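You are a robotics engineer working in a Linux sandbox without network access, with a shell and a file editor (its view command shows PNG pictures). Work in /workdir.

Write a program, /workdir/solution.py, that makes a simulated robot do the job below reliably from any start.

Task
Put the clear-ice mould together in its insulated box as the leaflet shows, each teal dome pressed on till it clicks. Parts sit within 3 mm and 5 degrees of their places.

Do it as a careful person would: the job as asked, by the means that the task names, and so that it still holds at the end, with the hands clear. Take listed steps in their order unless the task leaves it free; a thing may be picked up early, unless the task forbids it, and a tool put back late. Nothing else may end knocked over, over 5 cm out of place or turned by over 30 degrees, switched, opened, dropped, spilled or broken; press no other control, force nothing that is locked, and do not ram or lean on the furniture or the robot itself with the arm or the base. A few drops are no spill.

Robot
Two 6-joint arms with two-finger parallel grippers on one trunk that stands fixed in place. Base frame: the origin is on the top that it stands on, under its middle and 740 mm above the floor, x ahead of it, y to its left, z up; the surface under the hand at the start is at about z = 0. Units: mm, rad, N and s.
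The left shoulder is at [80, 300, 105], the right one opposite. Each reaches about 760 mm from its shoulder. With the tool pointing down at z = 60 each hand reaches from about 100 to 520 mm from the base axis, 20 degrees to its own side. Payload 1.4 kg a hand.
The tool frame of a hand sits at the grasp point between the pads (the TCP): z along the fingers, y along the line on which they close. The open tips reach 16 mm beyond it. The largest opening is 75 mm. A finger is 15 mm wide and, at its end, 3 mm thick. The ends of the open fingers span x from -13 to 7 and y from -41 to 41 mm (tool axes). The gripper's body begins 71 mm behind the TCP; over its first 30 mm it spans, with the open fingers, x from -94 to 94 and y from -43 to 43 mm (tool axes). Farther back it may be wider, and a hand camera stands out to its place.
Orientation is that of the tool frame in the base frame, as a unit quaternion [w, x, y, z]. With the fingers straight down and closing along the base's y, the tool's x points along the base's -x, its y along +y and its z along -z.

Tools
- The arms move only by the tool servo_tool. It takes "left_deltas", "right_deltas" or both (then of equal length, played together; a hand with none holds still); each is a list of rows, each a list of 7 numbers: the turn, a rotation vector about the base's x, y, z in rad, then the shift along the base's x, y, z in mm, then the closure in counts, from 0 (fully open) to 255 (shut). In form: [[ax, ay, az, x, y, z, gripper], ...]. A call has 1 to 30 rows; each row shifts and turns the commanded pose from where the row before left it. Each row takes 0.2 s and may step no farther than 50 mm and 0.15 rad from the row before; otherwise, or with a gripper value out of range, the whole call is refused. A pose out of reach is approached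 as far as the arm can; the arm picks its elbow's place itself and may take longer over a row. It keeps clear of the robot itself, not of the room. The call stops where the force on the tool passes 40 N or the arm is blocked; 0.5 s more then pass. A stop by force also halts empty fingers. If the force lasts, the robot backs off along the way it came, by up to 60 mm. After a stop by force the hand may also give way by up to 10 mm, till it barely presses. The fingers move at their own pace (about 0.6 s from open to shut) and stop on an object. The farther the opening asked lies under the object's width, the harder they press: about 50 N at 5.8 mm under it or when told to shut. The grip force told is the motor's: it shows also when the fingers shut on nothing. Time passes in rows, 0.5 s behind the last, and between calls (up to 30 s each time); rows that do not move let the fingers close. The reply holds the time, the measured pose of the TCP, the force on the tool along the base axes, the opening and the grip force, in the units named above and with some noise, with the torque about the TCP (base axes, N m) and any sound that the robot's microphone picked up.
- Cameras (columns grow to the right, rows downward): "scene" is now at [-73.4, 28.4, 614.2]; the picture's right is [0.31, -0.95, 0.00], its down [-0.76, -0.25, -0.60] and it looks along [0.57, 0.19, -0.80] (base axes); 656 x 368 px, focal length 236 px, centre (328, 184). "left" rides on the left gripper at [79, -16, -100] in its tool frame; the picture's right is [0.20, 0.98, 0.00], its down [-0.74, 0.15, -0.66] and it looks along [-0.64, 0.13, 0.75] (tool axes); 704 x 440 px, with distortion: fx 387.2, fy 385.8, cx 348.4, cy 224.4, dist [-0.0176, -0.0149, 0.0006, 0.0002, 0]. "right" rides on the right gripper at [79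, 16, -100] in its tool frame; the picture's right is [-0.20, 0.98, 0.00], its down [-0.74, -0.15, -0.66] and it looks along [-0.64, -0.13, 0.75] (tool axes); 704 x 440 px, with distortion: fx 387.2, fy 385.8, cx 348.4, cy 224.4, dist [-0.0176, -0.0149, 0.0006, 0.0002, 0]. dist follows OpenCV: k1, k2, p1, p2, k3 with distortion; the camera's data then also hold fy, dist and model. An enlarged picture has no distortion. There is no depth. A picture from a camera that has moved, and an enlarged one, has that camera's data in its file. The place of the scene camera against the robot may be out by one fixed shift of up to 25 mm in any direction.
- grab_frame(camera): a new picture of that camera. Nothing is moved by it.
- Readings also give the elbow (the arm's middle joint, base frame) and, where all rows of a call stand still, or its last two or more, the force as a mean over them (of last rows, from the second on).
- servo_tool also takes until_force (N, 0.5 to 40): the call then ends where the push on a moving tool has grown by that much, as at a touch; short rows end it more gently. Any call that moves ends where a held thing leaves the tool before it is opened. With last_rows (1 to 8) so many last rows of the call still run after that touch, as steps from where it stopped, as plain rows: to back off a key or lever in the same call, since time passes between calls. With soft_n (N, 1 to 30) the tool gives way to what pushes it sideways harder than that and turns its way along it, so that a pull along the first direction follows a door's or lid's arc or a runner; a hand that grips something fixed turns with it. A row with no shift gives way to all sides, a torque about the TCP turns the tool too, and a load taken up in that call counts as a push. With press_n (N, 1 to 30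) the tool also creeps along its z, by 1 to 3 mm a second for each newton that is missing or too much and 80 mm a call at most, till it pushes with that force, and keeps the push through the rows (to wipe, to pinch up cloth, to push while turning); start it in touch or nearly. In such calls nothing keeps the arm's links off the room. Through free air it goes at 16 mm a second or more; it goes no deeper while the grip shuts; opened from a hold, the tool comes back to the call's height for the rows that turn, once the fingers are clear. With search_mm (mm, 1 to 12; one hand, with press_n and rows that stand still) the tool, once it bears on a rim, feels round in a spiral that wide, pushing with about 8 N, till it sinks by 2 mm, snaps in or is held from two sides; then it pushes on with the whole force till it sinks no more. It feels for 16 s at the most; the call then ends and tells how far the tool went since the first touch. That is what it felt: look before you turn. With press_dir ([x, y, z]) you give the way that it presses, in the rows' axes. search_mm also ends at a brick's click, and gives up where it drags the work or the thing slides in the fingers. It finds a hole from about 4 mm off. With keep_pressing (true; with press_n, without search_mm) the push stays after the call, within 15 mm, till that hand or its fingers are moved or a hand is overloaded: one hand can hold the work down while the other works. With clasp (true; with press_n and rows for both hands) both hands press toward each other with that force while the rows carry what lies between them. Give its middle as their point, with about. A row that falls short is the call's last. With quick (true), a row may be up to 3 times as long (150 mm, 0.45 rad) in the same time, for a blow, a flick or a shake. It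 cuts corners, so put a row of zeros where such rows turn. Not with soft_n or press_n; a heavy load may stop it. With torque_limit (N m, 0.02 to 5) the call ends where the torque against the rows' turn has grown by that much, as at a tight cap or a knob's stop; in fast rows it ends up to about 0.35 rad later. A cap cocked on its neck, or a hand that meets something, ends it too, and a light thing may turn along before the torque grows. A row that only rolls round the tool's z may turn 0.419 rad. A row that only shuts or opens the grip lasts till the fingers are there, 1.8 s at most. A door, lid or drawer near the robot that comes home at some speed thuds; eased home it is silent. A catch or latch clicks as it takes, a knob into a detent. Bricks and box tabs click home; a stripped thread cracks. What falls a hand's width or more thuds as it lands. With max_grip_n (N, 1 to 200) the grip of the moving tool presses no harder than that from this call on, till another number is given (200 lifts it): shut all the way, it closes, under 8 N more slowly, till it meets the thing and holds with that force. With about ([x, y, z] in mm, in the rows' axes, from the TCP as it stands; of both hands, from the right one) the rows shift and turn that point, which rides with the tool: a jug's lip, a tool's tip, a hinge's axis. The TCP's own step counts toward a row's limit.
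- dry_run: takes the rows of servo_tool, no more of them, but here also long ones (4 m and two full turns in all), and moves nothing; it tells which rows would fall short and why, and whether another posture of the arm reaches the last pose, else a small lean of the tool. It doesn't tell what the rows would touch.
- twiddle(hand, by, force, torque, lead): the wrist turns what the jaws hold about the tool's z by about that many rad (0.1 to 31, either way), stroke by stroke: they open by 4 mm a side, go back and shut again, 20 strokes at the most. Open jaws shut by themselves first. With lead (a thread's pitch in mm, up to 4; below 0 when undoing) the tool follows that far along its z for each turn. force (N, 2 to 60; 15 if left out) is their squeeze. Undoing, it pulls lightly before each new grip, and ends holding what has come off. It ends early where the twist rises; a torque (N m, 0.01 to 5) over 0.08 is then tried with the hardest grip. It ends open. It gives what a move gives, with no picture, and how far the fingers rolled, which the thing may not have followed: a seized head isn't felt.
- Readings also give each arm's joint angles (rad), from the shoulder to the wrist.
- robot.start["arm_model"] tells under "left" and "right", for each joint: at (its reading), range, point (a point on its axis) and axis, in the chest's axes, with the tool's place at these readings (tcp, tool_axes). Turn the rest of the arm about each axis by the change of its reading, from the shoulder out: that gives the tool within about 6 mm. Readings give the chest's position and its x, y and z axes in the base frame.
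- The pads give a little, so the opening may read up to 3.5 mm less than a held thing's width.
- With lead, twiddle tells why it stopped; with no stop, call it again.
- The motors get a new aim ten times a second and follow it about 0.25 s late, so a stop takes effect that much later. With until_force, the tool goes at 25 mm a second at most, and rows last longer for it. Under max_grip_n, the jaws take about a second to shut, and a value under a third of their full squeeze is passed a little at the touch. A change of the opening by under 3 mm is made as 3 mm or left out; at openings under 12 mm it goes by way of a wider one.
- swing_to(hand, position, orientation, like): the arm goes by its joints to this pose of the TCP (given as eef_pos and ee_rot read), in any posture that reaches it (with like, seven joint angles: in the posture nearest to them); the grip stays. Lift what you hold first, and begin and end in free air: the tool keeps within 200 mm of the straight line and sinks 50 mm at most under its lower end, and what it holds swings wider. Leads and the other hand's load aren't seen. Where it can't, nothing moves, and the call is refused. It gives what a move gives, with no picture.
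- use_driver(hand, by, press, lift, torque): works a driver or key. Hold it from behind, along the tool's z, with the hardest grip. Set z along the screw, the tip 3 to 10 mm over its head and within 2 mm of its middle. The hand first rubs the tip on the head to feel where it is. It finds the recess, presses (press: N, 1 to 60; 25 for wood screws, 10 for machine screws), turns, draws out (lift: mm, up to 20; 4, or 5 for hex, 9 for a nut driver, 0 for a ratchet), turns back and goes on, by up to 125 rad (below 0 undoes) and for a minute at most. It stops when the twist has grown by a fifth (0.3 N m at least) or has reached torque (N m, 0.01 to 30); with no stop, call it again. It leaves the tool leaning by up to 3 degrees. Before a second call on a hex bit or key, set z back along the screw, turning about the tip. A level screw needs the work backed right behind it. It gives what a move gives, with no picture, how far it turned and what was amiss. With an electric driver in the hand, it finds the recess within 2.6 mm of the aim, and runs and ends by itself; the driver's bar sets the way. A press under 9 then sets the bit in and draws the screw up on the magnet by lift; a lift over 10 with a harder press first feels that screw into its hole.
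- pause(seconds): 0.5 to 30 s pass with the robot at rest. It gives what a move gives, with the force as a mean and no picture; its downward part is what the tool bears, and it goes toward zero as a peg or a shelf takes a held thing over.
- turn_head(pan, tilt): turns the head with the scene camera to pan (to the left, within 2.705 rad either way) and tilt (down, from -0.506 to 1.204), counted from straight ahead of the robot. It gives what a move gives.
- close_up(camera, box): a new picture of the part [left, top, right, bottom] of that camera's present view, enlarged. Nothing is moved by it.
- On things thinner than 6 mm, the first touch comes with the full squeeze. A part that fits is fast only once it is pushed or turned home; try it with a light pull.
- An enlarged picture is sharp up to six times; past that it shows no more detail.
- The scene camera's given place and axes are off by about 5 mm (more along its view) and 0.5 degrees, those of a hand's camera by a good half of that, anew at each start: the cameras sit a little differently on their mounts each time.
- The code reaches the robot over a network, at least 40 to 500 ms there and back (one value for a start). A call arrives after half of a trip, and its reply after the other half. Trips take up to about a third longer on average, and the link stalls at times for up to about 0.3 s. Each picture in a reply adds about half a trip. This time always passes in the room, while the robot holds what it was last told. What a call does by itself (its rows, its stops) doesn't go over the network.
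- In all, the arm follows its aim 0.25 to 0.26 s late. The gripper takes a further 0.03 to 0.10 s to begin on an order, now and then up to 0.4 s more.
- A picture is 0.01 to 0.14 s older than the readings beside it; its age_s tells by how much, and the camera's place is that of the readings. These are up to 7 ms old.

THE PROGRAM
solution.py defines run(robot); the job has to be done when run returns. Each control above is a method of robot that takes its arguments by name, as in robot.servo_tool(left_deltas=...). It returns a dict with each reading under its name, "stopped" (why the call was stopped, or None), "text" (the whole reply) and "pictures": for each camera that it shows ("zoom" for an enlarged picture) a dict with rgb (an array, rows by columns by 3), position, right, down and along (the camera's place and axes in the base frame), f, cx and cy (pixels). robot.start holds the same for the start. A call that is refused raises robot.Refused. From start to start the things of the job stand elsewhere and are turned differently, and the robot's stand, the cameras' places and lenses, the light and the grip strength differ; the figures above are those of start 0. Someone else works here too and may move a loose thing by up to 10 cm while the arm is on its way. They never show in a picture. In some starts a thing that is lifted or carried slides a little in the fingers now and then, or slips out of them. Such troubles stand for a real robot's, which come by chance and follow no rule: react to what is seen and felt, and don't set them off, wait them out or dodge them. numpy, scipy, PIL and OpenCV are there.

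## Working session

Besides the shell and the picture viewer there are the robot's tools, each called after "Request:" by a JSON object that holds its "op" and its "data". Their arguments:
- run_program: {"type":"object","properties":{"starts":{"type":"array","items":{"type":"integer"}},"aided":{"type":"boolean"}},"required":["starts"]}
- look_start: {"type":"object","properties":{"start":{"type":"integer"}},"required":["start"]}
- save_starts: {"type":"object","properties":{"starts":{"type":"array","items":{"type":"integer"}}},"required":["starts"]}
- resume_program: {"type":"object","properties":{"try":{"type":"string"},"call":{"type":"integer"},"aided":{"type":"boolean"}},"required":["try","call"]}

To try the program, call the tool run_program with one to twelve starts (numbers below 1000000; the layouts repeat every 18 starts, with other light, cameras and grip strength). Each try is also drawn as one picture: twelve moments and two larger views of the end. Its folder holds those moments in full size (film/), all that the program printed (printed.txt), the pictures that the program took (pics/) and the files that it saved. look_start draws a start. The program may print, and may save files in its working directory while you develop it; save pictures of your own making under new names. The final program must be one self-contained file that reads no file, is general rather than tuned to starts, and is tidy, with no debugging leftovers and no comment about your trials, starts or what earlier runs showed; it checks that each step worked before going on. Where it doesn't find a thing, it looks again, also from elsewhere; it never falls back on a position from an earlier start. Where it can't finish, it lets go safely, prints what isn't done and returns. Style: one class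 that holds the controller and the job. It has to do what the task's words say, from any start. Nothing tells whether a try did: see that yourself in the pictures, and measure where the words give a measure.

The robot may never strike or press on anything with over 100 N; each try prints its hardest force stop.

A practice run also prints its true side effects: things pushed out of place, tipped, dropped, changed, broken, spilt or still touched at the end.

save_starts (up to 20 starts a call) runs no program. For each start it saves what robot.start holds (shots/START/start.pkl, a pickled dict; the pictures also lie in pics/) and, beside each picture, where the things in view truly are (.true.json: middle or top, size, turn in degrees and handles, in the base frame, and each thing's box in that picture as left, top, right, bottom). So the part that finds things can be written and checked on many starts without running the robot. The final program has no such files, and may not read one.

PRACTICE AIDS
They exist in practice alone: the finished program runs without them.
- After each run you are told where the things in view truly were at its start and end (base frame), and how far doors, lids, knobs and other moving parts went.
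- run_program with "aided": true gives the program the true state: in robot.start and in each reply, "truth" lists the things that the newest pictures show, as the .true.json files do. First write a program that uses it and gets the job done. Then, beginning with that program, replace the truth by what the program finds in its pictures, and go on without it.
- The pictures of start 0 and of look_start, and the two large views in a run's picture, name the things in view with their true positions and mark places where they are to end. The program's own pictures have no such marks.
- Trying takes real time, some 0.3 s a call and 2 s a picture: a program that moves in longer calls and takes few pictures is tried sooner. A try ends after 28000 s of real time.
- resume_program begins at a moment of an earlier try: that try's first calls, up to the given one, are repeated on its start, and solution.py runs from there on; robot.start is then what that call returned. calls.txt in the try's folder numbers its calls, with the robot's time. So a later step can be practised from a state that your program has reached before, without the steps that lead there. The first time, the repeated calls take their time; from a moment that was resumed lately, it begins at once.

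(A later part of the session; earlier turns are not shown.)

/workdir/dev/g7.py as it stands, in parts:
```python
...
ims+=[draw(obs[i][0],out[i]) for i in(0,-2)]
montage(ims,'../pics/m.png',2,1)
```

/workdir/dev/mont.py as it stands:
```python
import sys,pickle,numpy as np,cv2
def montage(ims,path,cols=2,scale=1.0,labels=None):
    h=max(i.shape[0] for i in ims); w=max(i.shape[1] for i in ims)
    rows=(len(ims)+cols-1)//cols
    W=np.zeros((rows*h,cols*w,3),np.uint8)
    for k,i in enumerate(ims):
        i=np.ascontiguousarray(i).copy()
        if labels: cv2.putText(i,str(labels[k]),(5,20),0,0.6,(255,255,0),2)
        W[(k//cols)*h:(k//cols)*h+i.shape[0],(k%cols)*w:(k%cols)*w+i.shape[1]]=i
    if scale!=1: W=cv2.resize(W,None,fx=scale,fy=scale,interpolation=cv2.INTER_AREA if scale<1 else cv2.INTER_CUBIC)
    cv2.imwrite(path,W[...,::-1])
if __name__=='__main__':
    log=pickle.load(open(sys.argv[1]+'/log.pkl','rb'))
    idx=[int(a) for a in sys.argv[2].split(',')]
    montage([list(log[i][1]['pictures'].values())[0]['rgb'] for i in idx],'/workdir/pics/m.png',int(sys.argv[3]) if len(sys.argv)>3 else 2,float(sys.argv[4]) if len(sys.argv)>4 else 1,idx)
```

```bash
cd /workdir; sed -n 290,540p src/e_job.py; cat dev/tail.py dev/mk.py dev/ov.py dev/lib.py
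```

```text
            stuck = np.where((q - stuck) * arm.way > 0, q, stuck)
            lead = arm.bias + FRICTION * arm.way + (0 if force is None else yielding(hand, q, force))
            command = np.clip(q + lead, arm.low + .012, arm.high - .012)
            T = forward(hand, command)[0]
            row = np.r_[rotvec(T @ inv(arm.command)), T[:3, 3] - arm.command[:3, 3]]
            n = int(max(norm(row[:3]) / .145, norm(row[3:]) / 48)) + 1
            rows += [[*map(float, row / n), int(round(255 * (1 - arm.opening / 75)))]] * n
            arm.command = T
        arm.parked = False
        for i in range(0, len(rows), 30):
            reply = self.robot.servo_tool(**{hand + '_deltas': rows[i:i + 30]}, **options)
            self.read(reply)
            if reply['stopped']:
                arm.command = forward(hand, arm.q)[0]
                return reply
        if free:
            asked = np.abs(stuck - start) > DEAD_BAND
            stalled = (arm.q - start) / np.where(asked, stuck - start, 1) < .3
            arm.bias = np.where(asked, command - arm.q - FRICTION * arm.way * np.where(stalled, .85, 1), arm.bias)
        return reply

    def glide(self, hand, goal, step=15., **options):
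        """Moves the tool along a straight line."""
        start = self.tool(hand)
        turn, way = rotvec(goal @ inv(start)), goal[:3, 3] - start[:3, 3]
        n = int(max(norm(way) / step, norm(turn) / .08)) + 1
        s = np.arange(1, n + 1)[:, None] / n
        path = self.postures(hand, pose(rot(s * turn) @ start[:3, :3], start[:3, 3] + s * way))
        return self.send(hand, [self.arms[hand].q, *path[np.isfinite(path).all(1)]][-n:], **options)

    def travel(self, hand, goal, opening=None):
        """Moves the arm by its joints, raised on the way by as much as gives it room."""
        arm = self.arms[hand]
        s = np.linspace(0, 1, 61)[:, None]
        along, up = smooth((s - .12) / .76), smooth(np.minimum(s, 1 - s) / .3)
        obstacles, best = self.obstacles(), (np.inf, None)
        for lift in LIFTS:
            path = np.clip(arm.q + along * (goal - arm.q) - up * np.r_[0, lift, 0, 0, 0], arm.low + .02, arm.high - .02)
            T = forward(hand, path)[0]
            pace = np.max([norm(np.diff(T[:, :3, 3], axis=0)) / 38, norm(np.diff(path, axis=0)) / .15,
                           norm(np.diff(T[:, :3, :3], axis=0).reshape(-1, 9)) / .17], 0) + 1e-6
            crowding = self.crowding(hand, path[1:], obstacles, max(arm.gap, opening or 0), 20, arm.load)
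            cost = pace @ (1 + 40 * crowding ** 2) + 1000 * np.maximum(crowding - .9, 0).sum()
            if cost < best[0]:
                best = cost, path, np.r_[0, pace.cumsum()]
        _, path, pace = best
        n = int(pace[-1]) + 4
        speed = np.minimum(np.minimum(np.arange(1, n + 1) / 2.5, np.arange(n, 0, -1) ** 1.5 / 8), 1)
        at = speed.cumsum() / speed.sum() * pace[-1]
        arm.opening = opening or arm.opening
        return self.send(hand, np.stack([np.interp(at, pace, joint) for joint in path.T], 1))

    def park(self, hand, pan=1.05):
        if self.arms[hand].parked != pan:
            self.travel(hand, np.array([SIDE[hand] * pan, -.35, .25, -.25, 0, 0]))
            self.arms[hand].parked = pan

    def anchor(self, hand):
        """Makes the robot's command known, by giving it outright."""
        arm = self.arms[hand]
        T = arm.command = shift(15 * Z) @ forward(hand, arm.q)[0]
        self.read(self.robot.swing_to(hand=hand, position=T[:3, 3].tolist(),
                                      orientation=np.roll(Rotation.from_matrix(T[:3, :3]).as_quat(), 1).tolist()))

    def astray(self, hand, goal, points):
        """How far points that ride on the tool are from where they would be at the goal; the height counts for less."""
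        return norm((apply(self.tool(hand), points) - apply(goal, points)) * (1, 1, .4)).max()

    def line_up(self, hand, goal, points, slack, tries=5):
        for _ in range(tries):
            if self.astray(hand, goal, points) > slack:
                self.glide(hand, goal)

    def grip(self, hand, opening, **options):
        self.arms[hand].opening = opening
        self.send(hand, [self.arms[hand].q] * (6 if opening == 0 else 3), free=False, **options)

    # ------------------------------------------------------------ handling a part

    def pick(self, hand, part, hold):
        """Takes hold of a part and lifts it. Tells whether it is in the hand."""
        kind, arm = part.kind, self.arms[hand]
        for other in SIDE:
            if other != hand:
                self.park(other)
        self.travel(hand, self.postures(hand, backed(part.T @ hold, 70, kind.foot)), kind.opening)
        for back in (28, 0):
            self.loosen(part, on_table(3, 0 if kind.round else .015))
            if not self.look(hand, part)[0]:
                part.T = None
                return False
            if back == 0:
                self.line_up(hand, backed(part.T @ hold, 28, kind.foot), [PAD], 2)
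            self.glide(hand, backed(part.T @ hold, back, kind.foot), 12)
        self.line_up(hand, part.T @ hold, [PAD], 1, 3)
        slip = inv(self.tool(hand) @ shift(PAD)) @ part.T @ hold @ shift(PAD)
        self.grip(hand, 0, max_grip_n=kind.squeeze)
        if not kind.width - 3.8 < arm.gap < kind.width + 2:
            self.grip(hand, kind.opening)
            self.glide(hand, backed(self.tool(hand), 70, kind.foot))
            part.T = None
            return False
        self.free_spots += [apply(part.T, (x, 0, 0)) for x in kind.holes]
        start = self.tool(hand)
        T = shift(PAD) @ pose(spin(Y, rotvec(slip)[1]), slip[:3, 3] * (1, 0, 1)) @ shift(-PAD) @ inv(hold)
        part.hand, arm.load = hand, part
        self.reset(part, T, GRIP_DOUBT, inv(T) @ shift(PAD))
        self.glide(hand, backed(start, 18, kind.foot), 6, free=False)
        self.glide(hand, backed(start, 70, kind.foot))
        return True

    def seat_pose(self, seat):
        """A seat's pose; on a round part it is upright, whatever the part's lean."""
        T = seat.on.T @ seat.T
        return shift(T[:3, 3]) if seat.on.kind.round else T

    def put(self, hand, part, seat, turn):
        """Brings the held part over its seat, lines it up by sight and lowers it. Tells whether it went home."""
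        kind = part.kind
        marks = [self.box] + [b for b in self.bodies if b.seat is not None and (b is seat.on or b.kind in (LONG, DECK) and kind in (LONG, SHORT, CUP))]

        def aim(height, back=0):
            return backed(over(self.seat_pose(seat), kind, height) @ turn @ inv(part.T), back)

        def keys():
            return apply(part.T, corners((-kind.footprint[0], kind.footprint[0]), (0,), (0,)))

        self.travel(hand, self.postures(hand, aim(kind.mouth + 3, 20)))
        for attempt in range(3):
            self.loosen(part, SLIDE_DOUBT, inv(part.T) @ shift(PAD))
            for n in range(5):
                if not kind.round and n < 2:
                    self.look('scene', self.box, part)
                self.look(hand, *marks, part)
                if n and self.astray(hand, aim(kind.mouth + 3), keys()) < kind.slack:
                    break
                self.line_up(hand, aim(kind.mouth + 3), keys(), kind.slack * .8)
            if self.lower(hand, part, aim):
                return True
            self.glide(hand, aim(kind.mouth + 10), 8, free=False)
        return False

    def lower(self, hand, part, aim):
        kind = part.kind
        for height in np.linspace(kind.mouth, -1, int(kind.mouth / 16) + 2)[1:]:
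            self.glide(hand, aim(height), 4, free=False)
            for force in (5, 9):
                if self.tool(hand)[2, 3] - aim(max(height, 0))[2, 3] > 3:
                    self.glide(hand, aim(height), force=-force * Z, free=False)
            if self.tool(hand)[2, 3] - aim(max(height, 0))[2, 3] > (6 if kind is DOME else 4):
                return False
        return kind is not DOME or self.press(hand, aim)

    def press(self, hand, aim):
        """Presses a dome on till it clicks."""
        for force in (8, 15, 22, PRESS):
            reply = self.glide(hand, aim(0), force=-force * Z, free=False)
            if 'click' in reply['text']:
                self.glide(hand, aim(0), free=False)
                return True
        self.glide(hand, aim(0), free=False)
        return False

    def let_go(self, hand, part, T, seat=None):
        kind, arm = part.kind, self.arms[hand]
        self.grip(hand, kind.release)
        part.hand, part.seat, arm.load = None, seat, None
        self.reset(part, T, np.r_[.03, .03, 0 if kind.round else .01, 2, 2, 2])
        start = self.tool(hand)
        self.glide(hand, backed(start, 24, kind.foot), 8, free=False)
        self.glide(hand, backed(start, 70, kind.foot))

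    def seated(self, hand, part):
        """Tells by sight whether a part sits in its seat."""
        self.look(hand, self.box, part)
        self.look('scene', self.box, part)
        return True

    # ------------------------------------------------------------ the job

    def plan(self, kind, seats):
        """Chooses the next part, seat, hand and hold: the hardest seat first, and with it the part that leaves the best for the rest."""
        parts = self.loose(kind)
        take = {hand: [self.rate(hand, kind, p.T, self.obstacles([p]), False) for p in parts] for hand in SIDE}
        put = {hand: [self.rate(hand, kind, self.seat_pose(s), self.obstacles(), True) for s in seats] for hand in SIDE}
        full = [min(self.rate(hand, kind, self.seat_pose(s), self.obstacles(more=[(kind, self.seat_pose(o)) for o in seats if o is not s]), True).min()
                    for hand in SIDE) for s in seats]
        j = int(np.argmax(np.minimum(full, 50) + 1e-3 * np.array([min(put[h][k].min() for h in SIDE) for k in range(len(seats))])))
        both = np.array([[[a.min(0) + b.min(0) for b in put[hand]] for a in take[hand]] for hand in SIDE])
        pairs = np.minimum(both.min((0, 3)), 12)
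        reach = [min(take[hand][i].min() for hand in SIDE) for i in range(len(parts))]
        order = min(permutations(range(len(parts))),
                    key=lambda o: sum(pairs[i, k] for k, i in enumerate(o[:len(seats)])) + 100 * np.isinf(reach[o[min(j, len(o) - 1)]]))
        i = order[min(j, len(order) - 1)]
        h, g = np.unravel_index(both[:, i, j].argmin(), both[:, i, j].shape)
        hand = list(SIDE)[h]
        return Record(part=parts[i], seat=seats[j], hand=hand, cost=both[h, i, j, g], grip=g,
                      hold=kind.turns[take[hand][i][:, g].argmin()] @ kind.grips[g],
                      turn=kind.turns[put[hand][j][:, g].argmin()] @ inv(kind.turns[take[hand][i][:, g].argmin()]))

    def install(self, kind, seats):
        for _ in range(3 * len(seats) + 3):
            seats = [s for s in seats if all(b.seat is not s for b in self.bodies)]
            if not seats:
                return
            self.find(kind)
            if not self.loose(kind):
                raise RuntimeError(f'no {kind.name} found')
            plan = self.plan(kind, seats)
            if not np.isfinite(plan.cost):
                raise RuntimeError(f'no way for a {kind.name}')
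            if not self.pick(plan.hand, plan.part, plan.hold):
                continue
            home = self.put(plan.hand, plan.part, plan.seat, plan.turn)
            self.let_go(plan.hand, plan.part, self.seat_pose(plan.seat) @ plan.turn, plan.seat)
            if not home or not self.seated(plan.hand, plan.part):
                raise RuntimeError(f'a {kind.name} did not go in')
        raise RuntimeError(f'a {kind.name} could not be placed')

    def survey(self):
        for hand in SIDE:
            self.calibrate_camera(picture(hand, self.robot.start['pictures'][hand]))
            self.anchor(hand)
        self.find(BOX)
        if self.missing(BOX):
            raise RuntimeError('no box found')
        self.box = self.loose(BOX)[0]
        for hand in ('right', 'left'):
            for roll in (-.7, .7):
                if self.view(hand, apply(self.box.T, (0, 0, 60)), 330, roll):
                    pic = self.shoot(hand)
                    self.calibrate_camera(pic)
                    self.track(pic, self.box)
            self.park(hand)
        for kind in (SHORT, LONG, DECK, CUP, DOME, VENT):
            self.find(kind)

    def run(self):
        try:
            self.survey()
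            for kind, carrier, places in STEPS:
                self.install(kind, [Record(on=b, T=T) for b in self.bodies if b.kind is carrier and b.T is not None for T in places])
        except (RuntimeError, self.robot.Refused) as error:
            print('Not finished:', error)
        for hand in SIDE:
            self.park(hand)


def run(robot):
    MouldBuilder(robot).run()


# ======== dev harness
import pickle, time, traceback, copy, os, zlib, base64
np.set_printoptions(precision=1, suppress=True, linewidth=200)
_fit = fit_outline
LAST = {}
def fit_outline(*a):
    LAST['fit'] = f = _fit(*a); LAST['args'] = a
    return f
class Proxy:
    def __init__(s, robot, job):
        s.r, s.job, s.n, s.start, s.Refused, s.t, s.truth = robot, job, 0, robot.start, robot.Refused, 0, {}
    def __getattr__(s, name):
        def call(**kw):
            r = getattr(s.r, name)(**kw); s.n += 1; s.t = r.get('time_s', s.t); s.last = r
            extra = [l for l in r['text'].split('\n') if l and not l.startswith(('time_s', 'left_', 'right_', 'chest', 'head pan', 'left joints', 'right joints'))]
            if name in ('servo_tool', 'swing_to') and (extra or r['stopped']): s.job.note('  !!', name, r['stopped'], ' / '.join(extra)[:300])
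            if 'truth' in r and name in ('grab_frame', 'close_up'): s.truth = r['truth']
            return r
        return call
def brief(T):
    return '(%.1f %.1f %.1f|%.1f %.1f %.1f)' % (*T[:3, 3], *np.degrees(Rotation.from_matrix(T[:3, :3]).as_euler('xyz')))
class Dev(MouldBuilder):
    def __init__(s, robot):
        s.f = open('log.txt', 'w'); s.moves = []; s.k = 0; s.t0 = time.time(); s.drawn = None
        p = Proxy(robot, s)
        if RESUME:
            s.robot = p; st = pickle.loads(zlib.decompress(base64.b64decode(RESUME))); s.restore(st); s.read(robot.start)
        else: super().__init__(p)
    def note(s, *a):
        print('[%d %.0f]' % (s.robot.n, s.robot.t), *a, file=s.f, flush=True)
    def state(s):
        st = copy.deepcopy({k: v for k, v in s.__dict__.items() if k not in ('f', 'moves', 'k', 't0', 'robot', 'drawn', 'overview')}, {id(k): k.name for k in (BOX, *[x[0] for x in STEPS])})
        if hasattr(s, 'overview'): st['overview'] = Record(**{**s.overview.__dict__, 'rgb': None, 'planes': {}})
        return st
    def restore(s, st):
        kinds = {k.name: k for k in (BOX, *[x[0] for x in STEPS])}
        for b in st['bodies']: b.kind = kinds[b.kind]
        s.__dict__.update(st)
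    def send(s, hand, path, force=None, free=True, **o):
        a = s.arms[hand]; q0 = a.q.copy(); b0 = a.bias.copy(); w0 = a.way.copy(); r = super().send(hand, path, force, free, **o)
        cq = inverse(hand, a.command); e = forward(hand, a.q)[0][:3, 3] - forward(hand, path[-1])[0][:3, 3]
        s.moves.append(dict(n=s.robot.n, hand=hand, q0=q0, path=np.array(path), q=a.q.copy(), cmd=cq, way=a.way.copy(), way0=w0, bias=b0, force=force, free=free, F=a.force))
        s.note('    move', hand[0], len(path), 'z %.1f' % s.tool(hand)[2, 3], 'e', e, 'eq', np.round((a.q - path[-1]) * 1e3).astype(int), 'b', np.round(a.bias * 1e3).astype(int), 'F', np.round(a.force).astype(int), 'gap', a.gap, '' if force is None else 'push %.0f' % norm(force))
        return r
    def flush(s):
        if s.drawn: cv2.imwrite('o%03d.jpg' % s.drawn[2], s.drawn[1][..., ::-1], [1, 90])
    def track(s, pic, body, *a, **k):
        if not s.drawn or s.drawn[0] is not pic:
            s.flush(); s.k += 1; s.drawn = (pic, pic.rgb.copy(), s.k)
            cv2.imwrite('p%03d.png' % s.k, pic.rgb[..., ::-1])
        if body.index:
            pickle.dump((s.state(), Record(**{**pic.__dict__, 'rgb': None, 'planes': {}}), [b is body for b in s.bodies].index(True)), open('s%03d_%d.pkl' % (s.k, body.index.start), 'wb'))
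        r = super().track(pic, body, *a, **k); f = LAST['fit']
        if f:
            for p, h in zip(f.trace.uv, f.trace.hit): cv2.circle(s.drawn[1], tuple(np.round(p).astype(int).tolist()), 1, ((0, 255, 0) if r else (255, 255, 0)) if h else (255, 0, 0), 1)
        name = getattr(body.kind, 'name', 'fingers')
        s.note('  o%03d' % s.k, pic.camera, name, 'held' if body.hand else '', 'OK' if r else 'FAIL', f and 'share %.2f hits %d u2 %.1f d %s %s' % (f.share, f.hits, f.u @ f.u, np.degrees(f.root @ f.u)[:3], (f.root @ f.u)[3:]), brief(s.where(body)) if r and body.index else '')
        return r
    def plan(s, kind, seats):
        pickle.dump(s.state(), open('state_%d.pkl' % s.robot.n, 'wb'))
        if kind.name == STOP: raise RuntimeError('dev stop')
        p = super().plan(kind, seats)
        s.note('PLAN', kind.name, p.hand, 'tilt %.0f' % np.degrees(TILTS[p.grip % len(TILTS)]), 'grip', p.grip // len(TILTS), 'cost %.1f' % p.cost, brief(p.part.T), '->', brief(s.seat_pose(p.seat)))
        return p
def _wrap(name):
    def f(s, *a, **k):
        r = getattr(super(Dev, s), name)(*a, **k); s.note(name.upper(), r)
        return r
    setattr(Dev, name, f)
for _n in ('pick', 'put', 'lower', 'press', 'seated', 'survey', 'let_go'):
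    if hasattr(MouldBuilder, _n): _wrap(_n)
def run(robot):
    j = Dev(robot)
    if RESUME: j.survey = lambda: None
    try: j.run()
    except Exception:
        j.note(traceback.format_exc()); print(traceback.format_exc()[-400:])
    j.flush(); pickle.dump(j.moves, open('moves.pkl', 'wb'))
    print('calls', j.robot.n, 'robot s', j.robot.t, 'real s', round(time.time() - j.t0))
"""mk.py [stop=kind] [resume=path] [final]"""
import sys,glob,zlib,base64
o=dict(a.split('=') if '=' in a else (a,1) for a in sys.argv[1:])
s=''.join(open(f).read() for f in sorted(glob.glob('/workdir/src/[a-z]_*.py')))
if 'final' not in o:
    res=base64.b64encode(zlib.compress(open(o['resume'],'rb').read())).decode() if 'resume' in o else ''
    s+='\nSTOP=%r\nRESUME=%r\n'%(o.get('stop',''),res)+open('/workdir/dev/tail.py').read()
    if 'extra' in o: s+=open(o['extra']).read()
compile(s,'solution.py','exec'); open('/workdir/solution.py','w').write(s)
import sys,glob,cv2,os
from mont import montage
d=glob.glob('/workdir/runs/%s*'%sys.argv[1])[0]; idx=sys.argv[2].split(',')
ims=[cv2.imread(d+('/p%03d.png'%int(i[1:]) if i[0]=='p' else '/o%03d.jpg'%int(i)))[...,::-1] for i in idx]
if os.path.exists('/workdir/pics/m.png'): os.remove('/workdir/pics/m.png')
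montage(ims,'/workdir/pics/m.png',int(sys.argv[3]) if len(sys.argv)>3 else 2,float(sys.argv[4]) if len(sys.argv)>4 else 1,idx)
import sys,pickle,time,inspect,json,glob,os
for _f in sorted(glob.glob('/workdir/src/[a-z]_*.py')): exec(compile(open(_f).read(),_f,'exec'),globals())
from mont import montage
np.set_printoptions(precision=2,suppress=True,linewidth=180)
def draw(pic,traces,scale=1):
    im=cv2.resize(pic.rgb,None,fx=scale,fy=scale,interpolation=cv2.INTER_CUBIC)
    for t in traces:
        for p,h in zip(t.uv,getattr(t,'hit',np.zeros(len(t.uv),bool))):
            cv2.circle(im,tuple(np.round((p+.5)*scale-.5).astype(int).tolist()),1,(0,255,0) if h else (255,0,0),-1 if scale>1 else 1)
    return im
def defaults(fn): return {k:float(v.default) for k,v in inspect.signature(fn).parameters.items() if v.default is not inspect._empty}
def bundle(obs,poses,build,par,free,iters=(5,4,3,2.5,2.5),pri=(.03,10)):
    """obs: (pic,key,cover) ; poses[key]: world in camera; build(par)->[(shape,T)]"""
    keys=sorted(poses); n=len(free)
    for reach in iters:
        base=build(par); pert=[build({**par,k:par[k]+1e-3}) for k in free]
        H=np.diag(np.r_[np.full(n,.25),np.tile([pri[0]**-2]*3+[pri[1]**-2]*3,len(keys))]); g=np.zeros(len(H)); out=[]
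        for pic,key,cover in obs:
            W=poses[key]; trs=[]
            for j,(sh,T) in enumerate(base):
                t=trace(pic,sh,W@T,list(cover)+[e for jj,(s2,T2) in enumerate(base) if jj!=j for e in moved(W@T2,s2.solids)])
                if not len(t.uv): continue
                gain=max(1,np.sqrt(pic.f[0]/400)); find_edges(pic,t,reach*gain); trs.append(t)
                e,w,Jc=misfit(pic,t,W@T,.25*reach*gain*(reach>3)); Jc=Jc@adjoint(inv(W@T)); Js=np.zeros((len(e),n))
                for a,b in enumerate(pert):
                    s2,T2=b[j]; P2=outline(s2,inv(W@T)[:3,3]).points
                    if len(P2)==len(sh.edges)+2*len(sh.lathe): Js[:,a]=((project(pic,apply(W@T2,P2[t.index]))-t.uv)*t.normal).sum(1)/1e-3
                ix=np.r_[np.arange(n),n+6*keys.index(key)+np.arange(6)]; Jm=np.c_[Js,Jc]
                H[np.ix_(ix,ix)]+=Jm.T@(w[:,None]*Jm); g[ix]+=Jm.T@(w*e)
            out.append(trs)
        d=-np.linalg.solve(H,g)
        for a,k in enumerate(free): par[k]+=d[a]
        for a,k in enumerate(keys): poses[k]=twist(d[n+6*a:n+6*a+6])@poses[k]
    sd=np.sqrt(np.diag(np.linalg.inv(H)))
    print(' '.join(f'{k}={par[k]:.2f}({sd[a]:.2f})' for a,k in enumerate(free)),'hit',np.array([np.concatenate([t.hit for t in o]).mean() for o in out if o]))
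    return out
```

```bash
cd /workdir; grep -v ' move ' runs/008_start9/log.txt | tail -n +55 | cut -c1-200 | head -70
```

```text
[92 105]   o034 left long baffle  OK share 0.91 hits 128 u2 0.2 d [ 0.1  0.  -0.1] [-1.1  0.8 -0.3] (347.8 443.9 5.9|0.0 0.1 20.1)
[94 107]   o035 left long baffle  OK share 0.80 hits 140 u2 0.6 d [ 0.2 -0.1  0. ] [ 0.2 -0.1  0.3] (347.9 443.7 6.0|0.1 0.0 20.1)
[99 115] PICK True
[101 120]   o036 scene box  OK share 0.73 hits 133 u2 0.7 d [0. 0. 0.] [-0.   0.1  0.2] (395.9 151.4 0.4|-0.0 0.1 89.9)
[101 120]   o036 scene long baffle held OK share 0.94 hits 303 u2 0.5 d [ 0.3 -0.4 -0. ] [-0.1  0.5  1.2] (364.6 154.7 105.2|5.8 -0.6 -90.1)
[102 120]   o037 left box  OK share 0.90 hits 196 u2 0.8 d [-0.  -0.1  0.1] [ 0.5 -0.  -0.2] (395.9 151.4 0.4|-0.0 0.1 89.9)
[102 120]   o037 left long baffle  OK share 0.99 hits 198 u2 1.8 d [0.  0.2 0.1] [ 0.3  0.1 -0. ] (427.7 150.1 16.9|0.3 -0.2 -90.2)
[102 120]   o037 left long baffle held OK share 1.00 hits 101 u2 2.4 d [-0.2 -0.1 -0.1] [ 0.  -0.3  0.4] (364.3 154.6 105.4|5.7 -0.7 -90.2)
[108 126]   o038 scene box  OK share 0.75 hits 130 u2 0.4 d [ 0.  0. -0.] [-0.   0.1  0.1] (395.9 151.4 0.4|-0.0 0.1 89.9)
[108 126]   o038 scene long baffle held OK share 0.91 hits 288 u2 2.3 d [ 0.2  0.1 -0.1] [ 0.3  0.5 -0.3] (364.3 152.0 78.5|5.0 0.2 -90.2)
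[109 126]   o039 left box  OK share 0.87 hits 104 u2 1.4 d [-0. -0.  0.] [0.1 0.3 0.4] (395.9 151.4 0.4|-0.0 0.1 89.9)
[109 126]   o039 left long baffle  OK share 0.99 hits 224 u2 0.7 d [0. 0. 0.] [ 0.1  0.  -0.2] (427.7 150.1 16.9|0.4 -0.1 -90.1)
[109 126]   o039 left long baffle held OK share 0.99 hits 100 u2 0.2 d [-0.  0.  0.] [-0. -0.  0.] (364.6 152.1 78.2|5.0 0.2 -90.2)
[115 132]   o040 left box  OK share 0.84 hits 136 u2 0.2 d [-0.  -0.  -0.1] [-0.1  0.1 -0.2] (395.9 151.4 0.4|-0.1 0.1 89.9)
[115 132]   o040 left long baffle  OK share 1.00 hits 222 u2 0.9 d [ 0.   0.1 -0. ] [ 0.2  0.1 -0.1] (427.8 150.1 16.8|0.4 -0.1 -90.1)
[115 132]   o040 left long baffle held OK share 1.00 hits 101 u2 0.1 d [-0.  0.  0.] [-0. -0.  0.] (365.7 151.7 82.4|5.2 -0.1 -89.7)
[121 137]   o041 left box  OK share 0.86 hits 131 u2 0.3 d [-0.   0.1 -0. ] [-0.3 -0.  -0. ] (395.9 151.4 0.4|-0.1 0.1 89.9)
[121 137]   o041 left long baffle  OK share 1.00 hits 226 u2 0.7 d [0. 0. 0.] [ 0.2  0.1 -0. ] (427.8 150.1 16.8|0.4 -0.1 -90.1)
[121 137]   o041 left long baffle held OK share 0.99 hits 100 u2 0.1 d [-0.  0.  0.] [-0. -0. -0.] (365.0 151.4 81.1|5.1 -0.1 -90.3)
[129 147] LOWER True
[129 147] PUT True
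[132 151] LET_GO None
[133 151]   o042 left box  OK share 0.86 hits 121 u2 0.3 d [ 0. -0. -0.] [ 0.1 -0.1 -0.4] (395.9 151.4 0.4|-0.1 0.1 89.9)
[133 151]   o042 left long baffle  OK share 0.92 hits 125 u2 0.2 d [ 0.  -0.1 -0. ] [0.7 0.2 0.8] (365.0 151.0 16.1|0.1 -0.1 -90.1)
[134 151]   o043 scene box  OK share 0.68 hits 169 u2 0.2 d [0. 0. 0.] [-0.   0.1  0.1] (395.9 151.5 0.4|-0.1 0.1 89.9)
[134 151]   o043 scene long baffle  OK share 0.99 hits 229 u2 0.3 d [ 0.  0. -0.] [-0.4 -0.   0.3] (365.0 151.3 16.5|0.1 -0.1 -90.1)
[134 151] SEATED True
[134 151] PLAN short baffle left tilt 24 grip 0 cost 0.3 (311.3 353.1 6.0|-0.0 0.0 20.1) -> (395.8 112.4 15.5|0.1 0.1 179.9)
[136 157]   o044 left short baffle  OK share 0.82 hits 73 u2 0.4 d [ 0.1  0.1 -0. ] [-1.   0.4 -0.6] (310.9 353.2 5.9|0.0 0.0 20.1)
[138 159]   o045 left short baffle  FAIL share 0.56 hits 68 u2 0.3 d [ 0.1  0.1 -0. ] [ 0.6 -0.4 -0.4] 
[138 159] PICK False
[141 163]   o046 scene short baffle  OK share 0.91 hits 117 u2 0.4 d [ 0.   0.  -3.8] [ 3.7 -4.7 -0. ] (311.3 353.2 6.0|0.0 0.0 20.2)
[141 163] PLAN short baffle left tilt 24 grip 0 cost 0.3 (311.3 353.2 6.0|0.0 0.0 20.2) -> (395.8 112.4 15.5|0.1 0.1 179.9)
[143 167]   o047 left short baffle  OK share 0.85 hits 73 u2 0.3 d [0.1 0.  0. ] [-0.1  0.2 -0.4] (311.4 353.3 5.9|0.0 0.0 20.2)
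[145 169]   o048 left short baffle  FAIL share 0.57 hits 68 u2 0.2 d [ 0.1  0.  -0.2] [-0.1  0.  -0.2] 
[145 169] PICK False
[148 173]   o049 scene short baffle  OK share 0.91 hits 116 u2 3.6 d [-0.   0.  -9.8] [20.7 -4.8 -0. ] (311.2 353.2 6.0|0.0 0.0 20.2)
[148 173] PLAN short baffle left tilt 24 grip 0 cost 0.3 (311.2 353.2 6.0|0.0 0.0 20.2) -> (395.7 112.3 15.5|0.1 0.1 179.9)
[150 177]   o050 left short baffle  OK share 0.87 hits 74 u2 0.2 d [0.1 0.  0. ] [ 0.4  0.  -0.3] (311.7 353.3 5.9|0.0 0.0 20.2)
[152 179]   o051 left short baffle  FAIL share 0.54 hits 63 u2 0.1 d [ 0.1 -0.  -0.1] [-0.6  0.   0. ] 
[152 179] PICK False
[155 182]   o052 scene short baffle  OK share 0.91 hits 116 u2 5.2 d [-0.   0.  -9.8] [27.2 -5.1 -0. ] (311.0 353.1 6.0|-0.0 0.0 20.2)
[155 182] PLAN short baffle left tilt 24 grip 0 cost 0.3 (311.0 353.1 6.0|-0.0 0.0 20.2) -> (395.6 112.3 15.5|0.1 0.1 179.9)
[157 186]   o053 left short baffle  OK share 0.86 hits 76 u2 0.2 d [0.1 0.  0. ] [ 0.3 -0.  -0.3] (311.4 353.2 5.9|0.0 0.0 20.2)
[159 188]   o054 left short baffle  FAIL share 0.54 hits 60 u2 0.2 d [ 0.1  0.  -0.1] [-0.1  0.  -0.3] 
[159 188] PICK False
[162 191]   o055 scene short baffle  OK share 0.91 hits 116 u2 3.5 d [-0.   0.  -9.8] [20.4 -4.7 -0. ] (310.9 353.1 6.0|-0.0 0.0 20.2)
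[162 191] PLAN short baffle left tilt 24 grip 0 cost 0.3 (310.9 353.1 6.0|-0.0 0.0 20.2) -> (395.5 112.3 15.5|0.1 0.1 179.9)
[164 195]   o056 left short baffle  OK share 0.86 hits 73 u2 0.3 d [0.1 0.  0.1] [ 0.7  0.3 -0.2] (311.5 353.5 5.9|0.0 0.0 20.3)
[166 196]   o057 left short baffle  FAIL share 0.56 hits 66 u2 0.1 d [ 0.   0.  -0.1] [-0.6  0.  -0.2] 
[166 196] PICK False
[169 201]   o058 scene short baffle  OK share 0.92 hits 118 u2 0.9 d [-0.   0.  -3.8] [-10.   -5.2  -0. ] (311.0 353.2 6.0|-0.0 0.0 20.2)
[169 201] PLAN short baffle left tilt 24 grip 0 cost 0.3 (311.0 353.2 6.0|-0.0 0.0 20.2) -> (395.5 112.3 15.6|0.1 0.1 179.9)
[171 204]   o059 left short baffle  OK share 0.84 hits 72 u2 0.3 d [0.1 0.  0.1] [ 0.8  0.2 -0.2] (311.7 353.6 5.9|0.0 0.0 20.3)
[173 206]   o060 left short baffle  FAIL share 0.53 hits 61 u2 0.1 d [ 0.   0.  -0.1] [-0.6 -0.  -0.2] 
[173 206] PICK False
[176 210]   o061 scene short baffle  OK share 0.91 hits 117 u2 0.4 d [ 0.   0.  -3.8] [ 3.4 -4.6 -0. ] (310.9 353.2 6.0|0.0 0.0 20.2)
[176 210] PLAN short baffle left tilt 24 grip 0 cost 0.3 (310.9 353.2 6.0|0.0 0.0 20.2) -> (395.5 112.4 15.6|0.1 0.1 179.9)
[178 214]   o062 left short baffle  OK share 0.87 hits 73 u2 0.2 d [ 0.1  0.  -0. ] [ 0.8  0.  -0.2] (311.7 353.4 6.0|0.0 0.0 20.2)
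[180 216]   o063 left short baffle  FAIL share 0.56 hits 67 u2 0.2 d [ 0.  -0.  -0.1] [-1.   0.2 -0.1] 
[180 216] PICK False
[183 220]   o064 scene short baffle  OK share 0.91 hits 116 u2 0.4 d [-0.   0.  -3.8] [ 3.4 -4.5 -0. ] (310.9 353.2 6.0|-0.0 0.0 20.2)
[183 220] PLAN short baffle left tilt 24 grip 0 cost 0.3 (310.9 353.2 6.0|-0.0 0.0 20.2) -> (395.5 112.4 15.6|0.1 0.1 180.0)
[185 224]   o065 left short baffle  OK share 0.87 hits 75 u2 0.2 d [0.1 0.  0. ] [ 0.7  0.1 -0.2] (311.5 353.5 5.9|0.0 0.0 20.2)
[187 226]   o066 left short baffle  FAIL share 0.56 hits 65 u2 0.1 d [ 0.  -0.  -0.1] [-0.7 -0.  -0.1] 
[187 226] PICK False
[190 230]   o067 scene short baffle  OK share 0.91 hits 117 u2 3.5 d [-0.   0.  -9.8] [20.4 -4.6 -0. ] (310.8 353.2 6.0|0.0 0.0 20.2)
[190 230] PLAN short baffle left tilt 24 grip 0 cost 0.3 (310.8 353.2 6.0|0.0 0.0 20.2) -> (395.4 112.4 15.6|0.1 0.1 180.0)
[192 234]   o068 left short baffle  OK share 0.85 hits 74 u2 0.2 d [0.1 0.  0.1] [ 1.   0.1 -0.1] (311.7 353.6 6.0|0.0 0.0 20.3)
[194 236]   o069 left short baffle  FAIL share 0.53 hits 61 u2 0.1 d [ 0.  -0.  -0.1] [-0.7  0.1 -0.2] 
```

```bash
cd /workdir/dev; python3 ov.py 008 44,45 2 1
```

```text
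(no output)
```

View /workdir/pics/m.png

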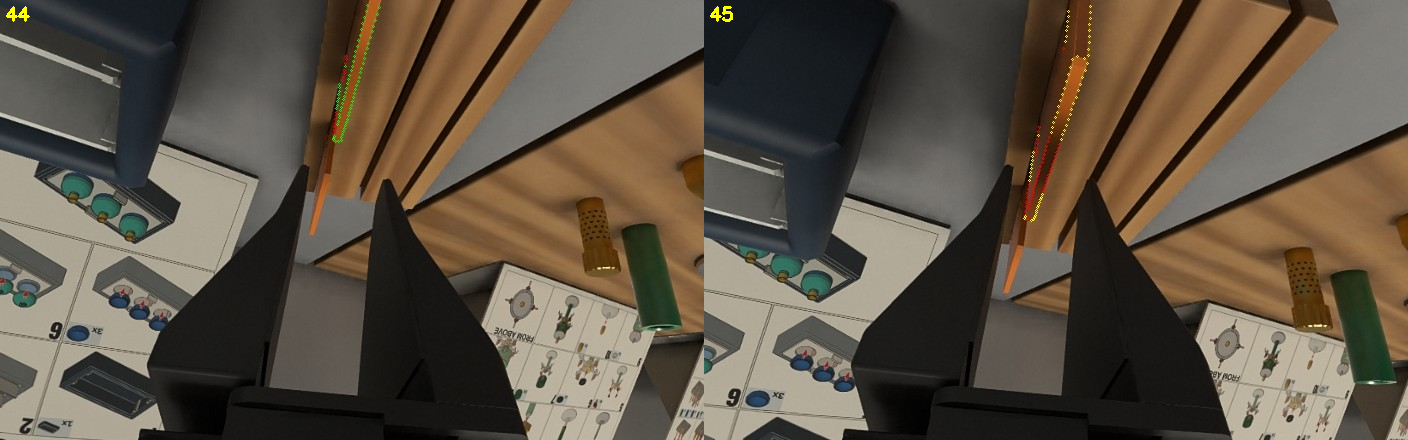

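```bash
cd /workdir/dev; cat > z1.py <<'E'
from lib import *
p=cv2.imread('../runs/008_start9/p045.png')[...,::-1]; o=cv2.imread('../runs/008_start9/o045.jpg')[...,::-1]
c=(slice(0,300),slice(270,420))
f=p.astype(np.float32)
a=f@np.float32((1,-.6,-.4)); L=np.log(f+8); b=(L@np.float32((1,-.6,-.4)))*120
g=lambda x:np.repeat(np.clip(x,0,255).astype(np.uint8)[...,None],3,2)
ims=[cv2.resize(np.ascontiguousarray(x[c]),None,fx=2.5,fy=2.5,interpolation=cv2.INTER_CUBIC) for x in (p,o,g(a*2),g(b*1.5))]
cv2.imwrite('../pics/m.png',np.hstack(ims)[...,::-1])
E
python3 z1.py
```

```text
(no output)
```

View /workdir/pics/m.png

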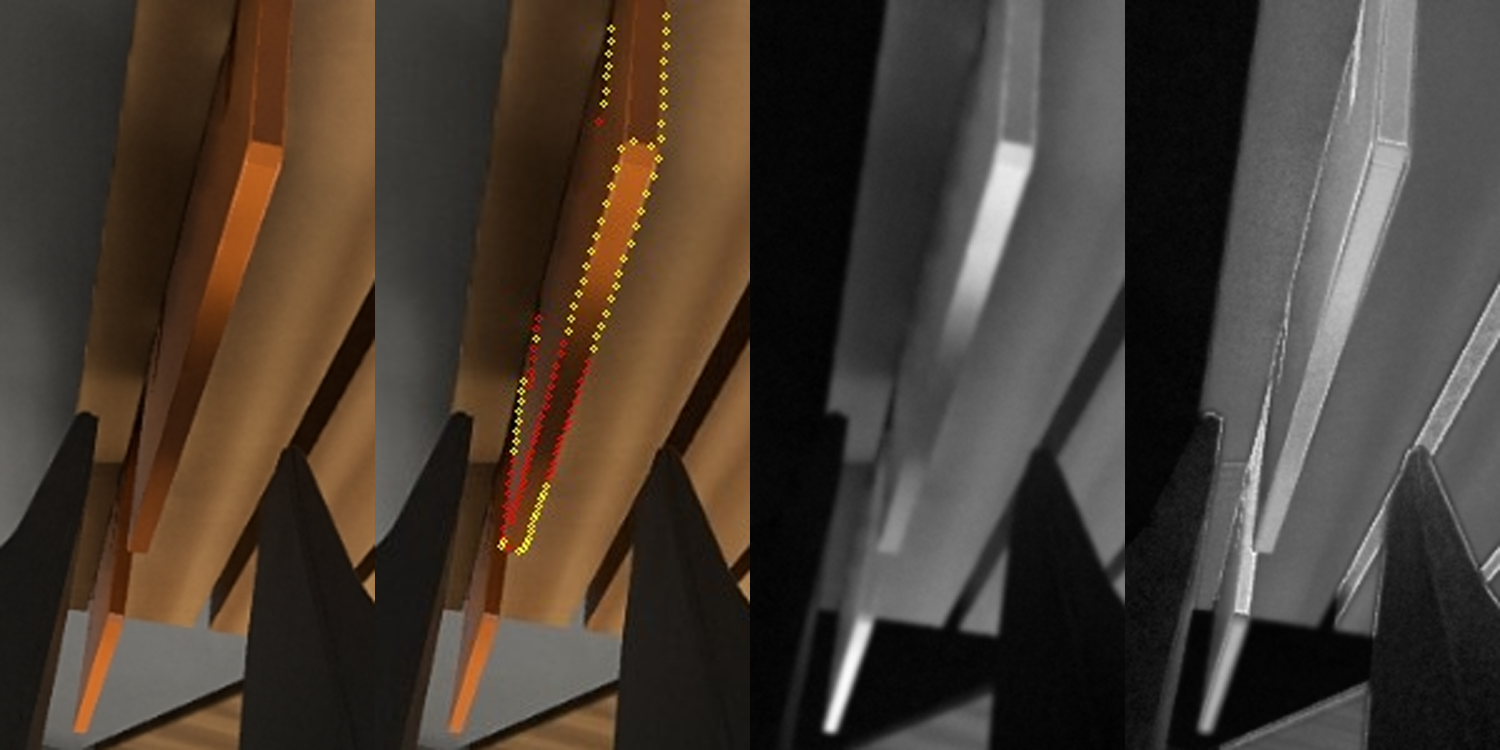

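```bash
cd /workdir/dev; cat > m1.py <<'E'
from lib import *
M=pickle.load(open('../runs/008_start9/moves.pkl','rb'))
np.set_printoptions(precision=0,suppress=True,linewidth=200)
f=lambda v:' '.join('%4d'%x for x in np.round(v*1e3))
prev={}
for m in M:
    h=m['hand']
    if h=='left' and 40<m['n']<132:
        print(m['n'],'%2d'%len(m['path']),'ask',f(np.clip(m['path'][-1]-m['q0'],-.999,.999)),'| got',f(np.clip(m['q']-m['q0'],-.999,.999)),'| cmd-q',f(m['cmd']-m['q']),'' if m['free'] else 'c')
    prev[h]=m
E
python3 m1.py
```

```text
42  3 ask   -5   17   98 -124    9    2 | got    0   14  100 -124    7   -2 | cmd-q  -10   14   19  -22   15   -6 
43  1 ask   -5    3   -2    0    3    4 | got   -6    2    0   -8    6    3 | cmd-q  -10   15  -15  -15   12   11 
44  1 ask    1    1   -2    7   -3    3 | got   -1    2   -5    5   -4    2 | cmd-q   -7   15  -14   10  -11   12 
45  1 ask    2    0    3    4   -2    2 | got    7    0    1    7   -6    2 | cmd-q    0   15   20    7   -7   11 
46  6 ask    0    0    0    0    0    0 | got    1    0    0    1    2    1 | cmd-q   -1   15   23    6  -13   11 c
47  4 ask    0  -16  -55   71    0    0 | got   -1   -2  -53   69    0    0 | cmd-q    1  -19  -11    9  -11   12 c
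48  4 ask    0  -32 -189  207    0    1 | got   -3   -5 -196  210    0    6 | cmd-q    3  -33   -2    4  -11    6 
49 29 ask -732  239 -431  244 -218 -999 | got -744  213 -429  247 -216 -999 | cmd-q   -2   11   -4    1  -12   -7 
52  3 ask    4   28   85  -86    1    7 | got   10   24  103 -103   -2   11 | cmd-q    5   15   10  -11   -9    9 
53  1 ask   -3    4  -19   15    3   -1 | got   -6    5  -28   26    3    0 | cmd-q   -5   14  -12    8   12    9 
54  1 ask    0   -1   10   -8    2   -1 | got   -1    2    7   -7    4    2 | cmd-q   -4   11   22  -24   10    7 
55  1 ask    1   -3    3   -3   -1   -3 | got    7    0    0   -5    0    1 | cmd-q    3   -9   25  -22    9    6 
56  1 ask   -3   -3    3    1   -1   -4 | got   -7    0    3    1    2   -7 | cmd-q   -7  -13   27  -22    7   -7 
59  1 ask    2   -4    1    2   -4   -1 | got    5   -1   10   11   -4    0 | cmd-q    4  -18   19   -1  -15   -9 
60  1 ask   -1   -3   -8   -8   -2   -1 | got   -1   -1  -19  -14   -3    0 | cmd-q    3  -22   -2  -25  -13   -9 
61  1 ask    0   -3   11    5    1   -1 | got   -1    0   26    2   -4    0 | cmd-q    4  -26   14    8  -10   -9 
62  1 ask    1   -3  -15    3    4   -1 | got    1   -1  -21    2    4    0 | cmd-q    3  -30  -12    9   10   -9 
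63  1 ask   -1   -2    6    1    2   -1 | got   -3   -2   15    2    5    0 | cmd-q    6  -29   10    7    7   -9 
65  1 ask    1   -1  -10   -1   -2   -2 | got    1   -1  -17    4   -4    0 | cmd-q    4  -30  -15    4  -15   -9 
66  1 ask    0    0    8   -5    0   -2 | got    1    0    9   -9   -1    0 | cmd-q    3  -30   16  -17  -14   -9 
67  1 ask   -1    0   -1    3    1   -2 | got    0    0   -4   10   -2    0 | cmd-q    3  -29  -13    6  -12   -9 
68  1 ask   -1    0    3   -6    3   -2 | got    1   -7   17  -19    3    0 | cmd-q    2  -22    4  -11    9   -9 
69  1 ask   -2    7  -15   12    1   -2 | got   -6    1  -17   16    2    0 | cmd-q   -6   -4  -25   15    8   -9 
71  1 ask    2    6    4   -4   -1   -2 | got    6    0    1   -2    0   -3 | cmd-q    3    4    9  -18    7   -6 
72  1 ask   -1    6    2   -3   -2    1 | got   -1    0    8   -9    2    0 | cmd-q    3   11    3  -11    5   -6 
73  1 ask    0    5   -6    6   -3    1 | got    0    0   -8    8   -4    0 | cmd-q    3   18  -27   16  -15   -6 
74  1 ask   -1    6    2   -2   -1    1 | got    0    6    0   -3   -5    0 | cmd-q    3   19    7  -13  -10   -6 
75  1 ask    0    1    2    1    4    1 | got    0    4    0   -2    7    0 | cmd-q    3   16   11  -11    6   -6 
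77  1 ask    1   -2    4    1   -1    1 | got    1   -1    8   -2    0    0 | cmd-q    3   -1    9  -10    6   -6 
78  1 ask    0   -1   -5    3    0    1 | got    0   -1   -5    7    0    0 | cmd-q    3   -2  -23   13    6   -6 
79  1 ask    0   -1    0   -4    0    1 | got    0    1   -7   -2    0    0 | cmd-q    3   -3  -16  -19    6   -6 
80  1 ask    0   -1    7   -2    0    1 | got    0    1    5   -7    0    0 | cmd-q    3   -4   11  -13    6   -6 
81  1 ask    0   -2    1    5    0    1 | got    0   -1    4    2    0    0 | cmd-q    3   -6    9   14    6   -6 
82  5 ask    4   20   41  -39  -10   -2 | got    2   15   39  -38  -12   -2 | cmd-q    6   18   10  -17  -15   -8 c
83  5 ask    7   30   27  -30   -9   -4 | got    7   23   32  -37  -12   -3 | cmd-q    4   21    4   -9  -15   -8 c
84  5 ask    5   35   16  -20   -6   -5 | got    3   38   14  -21   -7   -4 | cmd-q    6   11   11  -15  -16   -8 c
85  4 ask    7   26   21  -27   -7   -4 | got    4   20   22  -29   -7   -2 | cmd-q    6   20    8  -14  -17   -9 c
86  3 ask    0    0    0    0    0    0 | got    0    3    0   -3   -6   -1 | cmd-q    3   11    9  -13  -12   -6 c
87  4 ask    0   -6  -86   92    0    0 | got    1   -4  -95   93   -7   -2 | cmd-q    3   -9  -14   14  -11   -6 c
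88  3 ask    0   12 -196  191    7    1 | got    1    7 -202  191    3   -2 | cmd-q    3   19  -17   15   10   -4 
91 23 ask  832 -355  522 -316  236  999 | got  831 -343  517 -313  237  999 | cmd-q    5    7   20  -18    8    8 
93  4 ask    3   -6  166 -170    0   -5 | got    2   -1  164 -166    0   -7 | cmd-q    5  -18   22  -22    9  -10 
95  3 ask   -1   15   92 -116    4    0 | got   -5    7   93 -118    2    0 | cmd-q   -5    9   20  -19   10  -10 
96  1 ask   -1   10   -1    3    2    0 | got   -1    9   -1    4    5    0 | cmd-q   -5   10  -12   10    8  -10 
97  6 ask    0    0    0    0    0    0 | got   -1    0    0    0   -1    0 | cmd-q   -4   10  -12   10   11  -10 c
98  4 ask   -1  -15  -56   71    0    0 | got   -1   -2  -49   66    2    0 | cmd-q   -4  -23  -20   14    9   -9 c
99  4 ask   -1  -30 -195  210   -1    2 | got   -2  -18 -192  207    1    2 | cmd-q   -4  -22  -16   12    8  -10 
100 25 ask -906   10 -126  169 -196 -999 | got -906    1 -128  172 -197 -999 | cmd-q   -3    7  -13   10  -12  -10 
103  2 ask  -12   16   79  -82    7   12 | got  -11   14   92  -93   10   14 | cmd-q   -4   11    6  -10    9    8 
104  1 ask    0    3  -14    9   -1    0 | got    0   13  -37   26    0    2 | cmd-q   -3    1   -4    4    8    6 
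105  1 ask    0  -10   23  -16   -1   -2 | got    0   -2   37  -26    0    4 | cmd-q   -4  -26   15  -16    8    2 
106  1 ask    0   -8  -14   10   -1   -6 | got    1   -6  -25   17    0   -9 | cmd-q   -4  -30   -6    6    8   -9 
107  1 ask   -1   -3   12   -7   -1    0 | got   -1   -4   18  -10    0    0 | cmd-q   -4  -29   20  -21    7   -9 
110  1 ask    1   -1   -7    5   -3    1 | got    0   -3  -14   10   -7    0 | cmd-q   -2  -28   -5    5  -11   -8 
111  1 ask    1    1    8   -5    2    1 | got    7    1    3   -5    4   -2 | cmd-q    5   -8   31  -26   11   -6 
112  1 ask   -1    0    4   -1    0    3 | got    0    0   10   -4    0    2 | cmd-q    4   -8   25  -22   11   12 
113  1 ask   -1    0   -6    4    0    2 | got    0    0   -1    3    0    2 | cmd-q    4   -7  -13    5   11   12 
114  1 ask   -1    0   -6    1    0    0 | got   -6    0  -11    4    3    8 | cmd-q   -5   -8   -9    3    8    4 
116  1 ask   -1    0    7   -4   -2   -7 | got   -1    0   14  -10   -5   -1 | cmd-q   -5   -8   16  -18  -10  -14 
117  1 ask    0    0   -8    7    1   -6 | got    0    0  -17   16    0   -9 | cmd-q   -4   -8   -7    3   -9  -13 
118  1 ask    0    0   10   -9    1    1 | got   -1    0   15  -15    0    0 | cmd-q   -3   -8   20  -21   -9  -12 
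119  1 ask    1    0   -6    6    1    1 | got    5    0   -5    6    0   -2 | cmd-q    6   -8  -13    8   -9  -10 
120  1 ask    0    0   -1    0    1    2 | got    0    0   -3    2    0    0 | cmd-q    6   -8  -11    6   -9  -10 
122  5 ask    6   22   49  -51  -10   -2 | got    5    6   47  -51   -9   -9 | cmd-q    7    8   21  -21  -11   -6 c
123  1 ask    2   17    2    1   -2    7 | got    0   21   15  -14   -1    7 | cmd-q    8    9   24   11  -12    9 c
124  3 ask    8   22   17  -20  -11   -3 | got    9    9   13  -16  -11   -8 | cmd-q    5    5   23  -25  -10   -8 c
125  1 ask    0   13    4   -4    0    3 | got    0   21   11  -13   -2    0 | cmd-q    6    5   29    3   -9   -8 c
126  3 ask    6   21   19  -24   -9   -2 | got    3    1   19  -23   -3   -4 | cmd-q    9   12   18  -23  -15  -11 c
127  1 ask    3   20    0   -1   -5    2 | got    4   17   21  -25   -4   -2 | cmd-q    5   17   14   14  -11   -8 c
128  3 ask    5   35    2  -11  -11   -1 | got    1   12    8  -16   -7   -1 | cmd-q   10   14   13  -17  -14  -13 c
129  1 ask    4   22   -6    4   -4    0 | got    3   13   -1    3   -3   -2 | cmd-q    7   22   -1   19  -10  -10 c
130  3 ask    0    0    0    0    0    0 | got    0    4   -2    6    0    0 | cmd-q    6  -12  -12    3  -10  -13 c
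131  4 ask    0  -13  -80   93    0    0 | got    1  -17  -77   89    0   -5 | cmd-q    5  -24  -16   12  -10   -8 c
```

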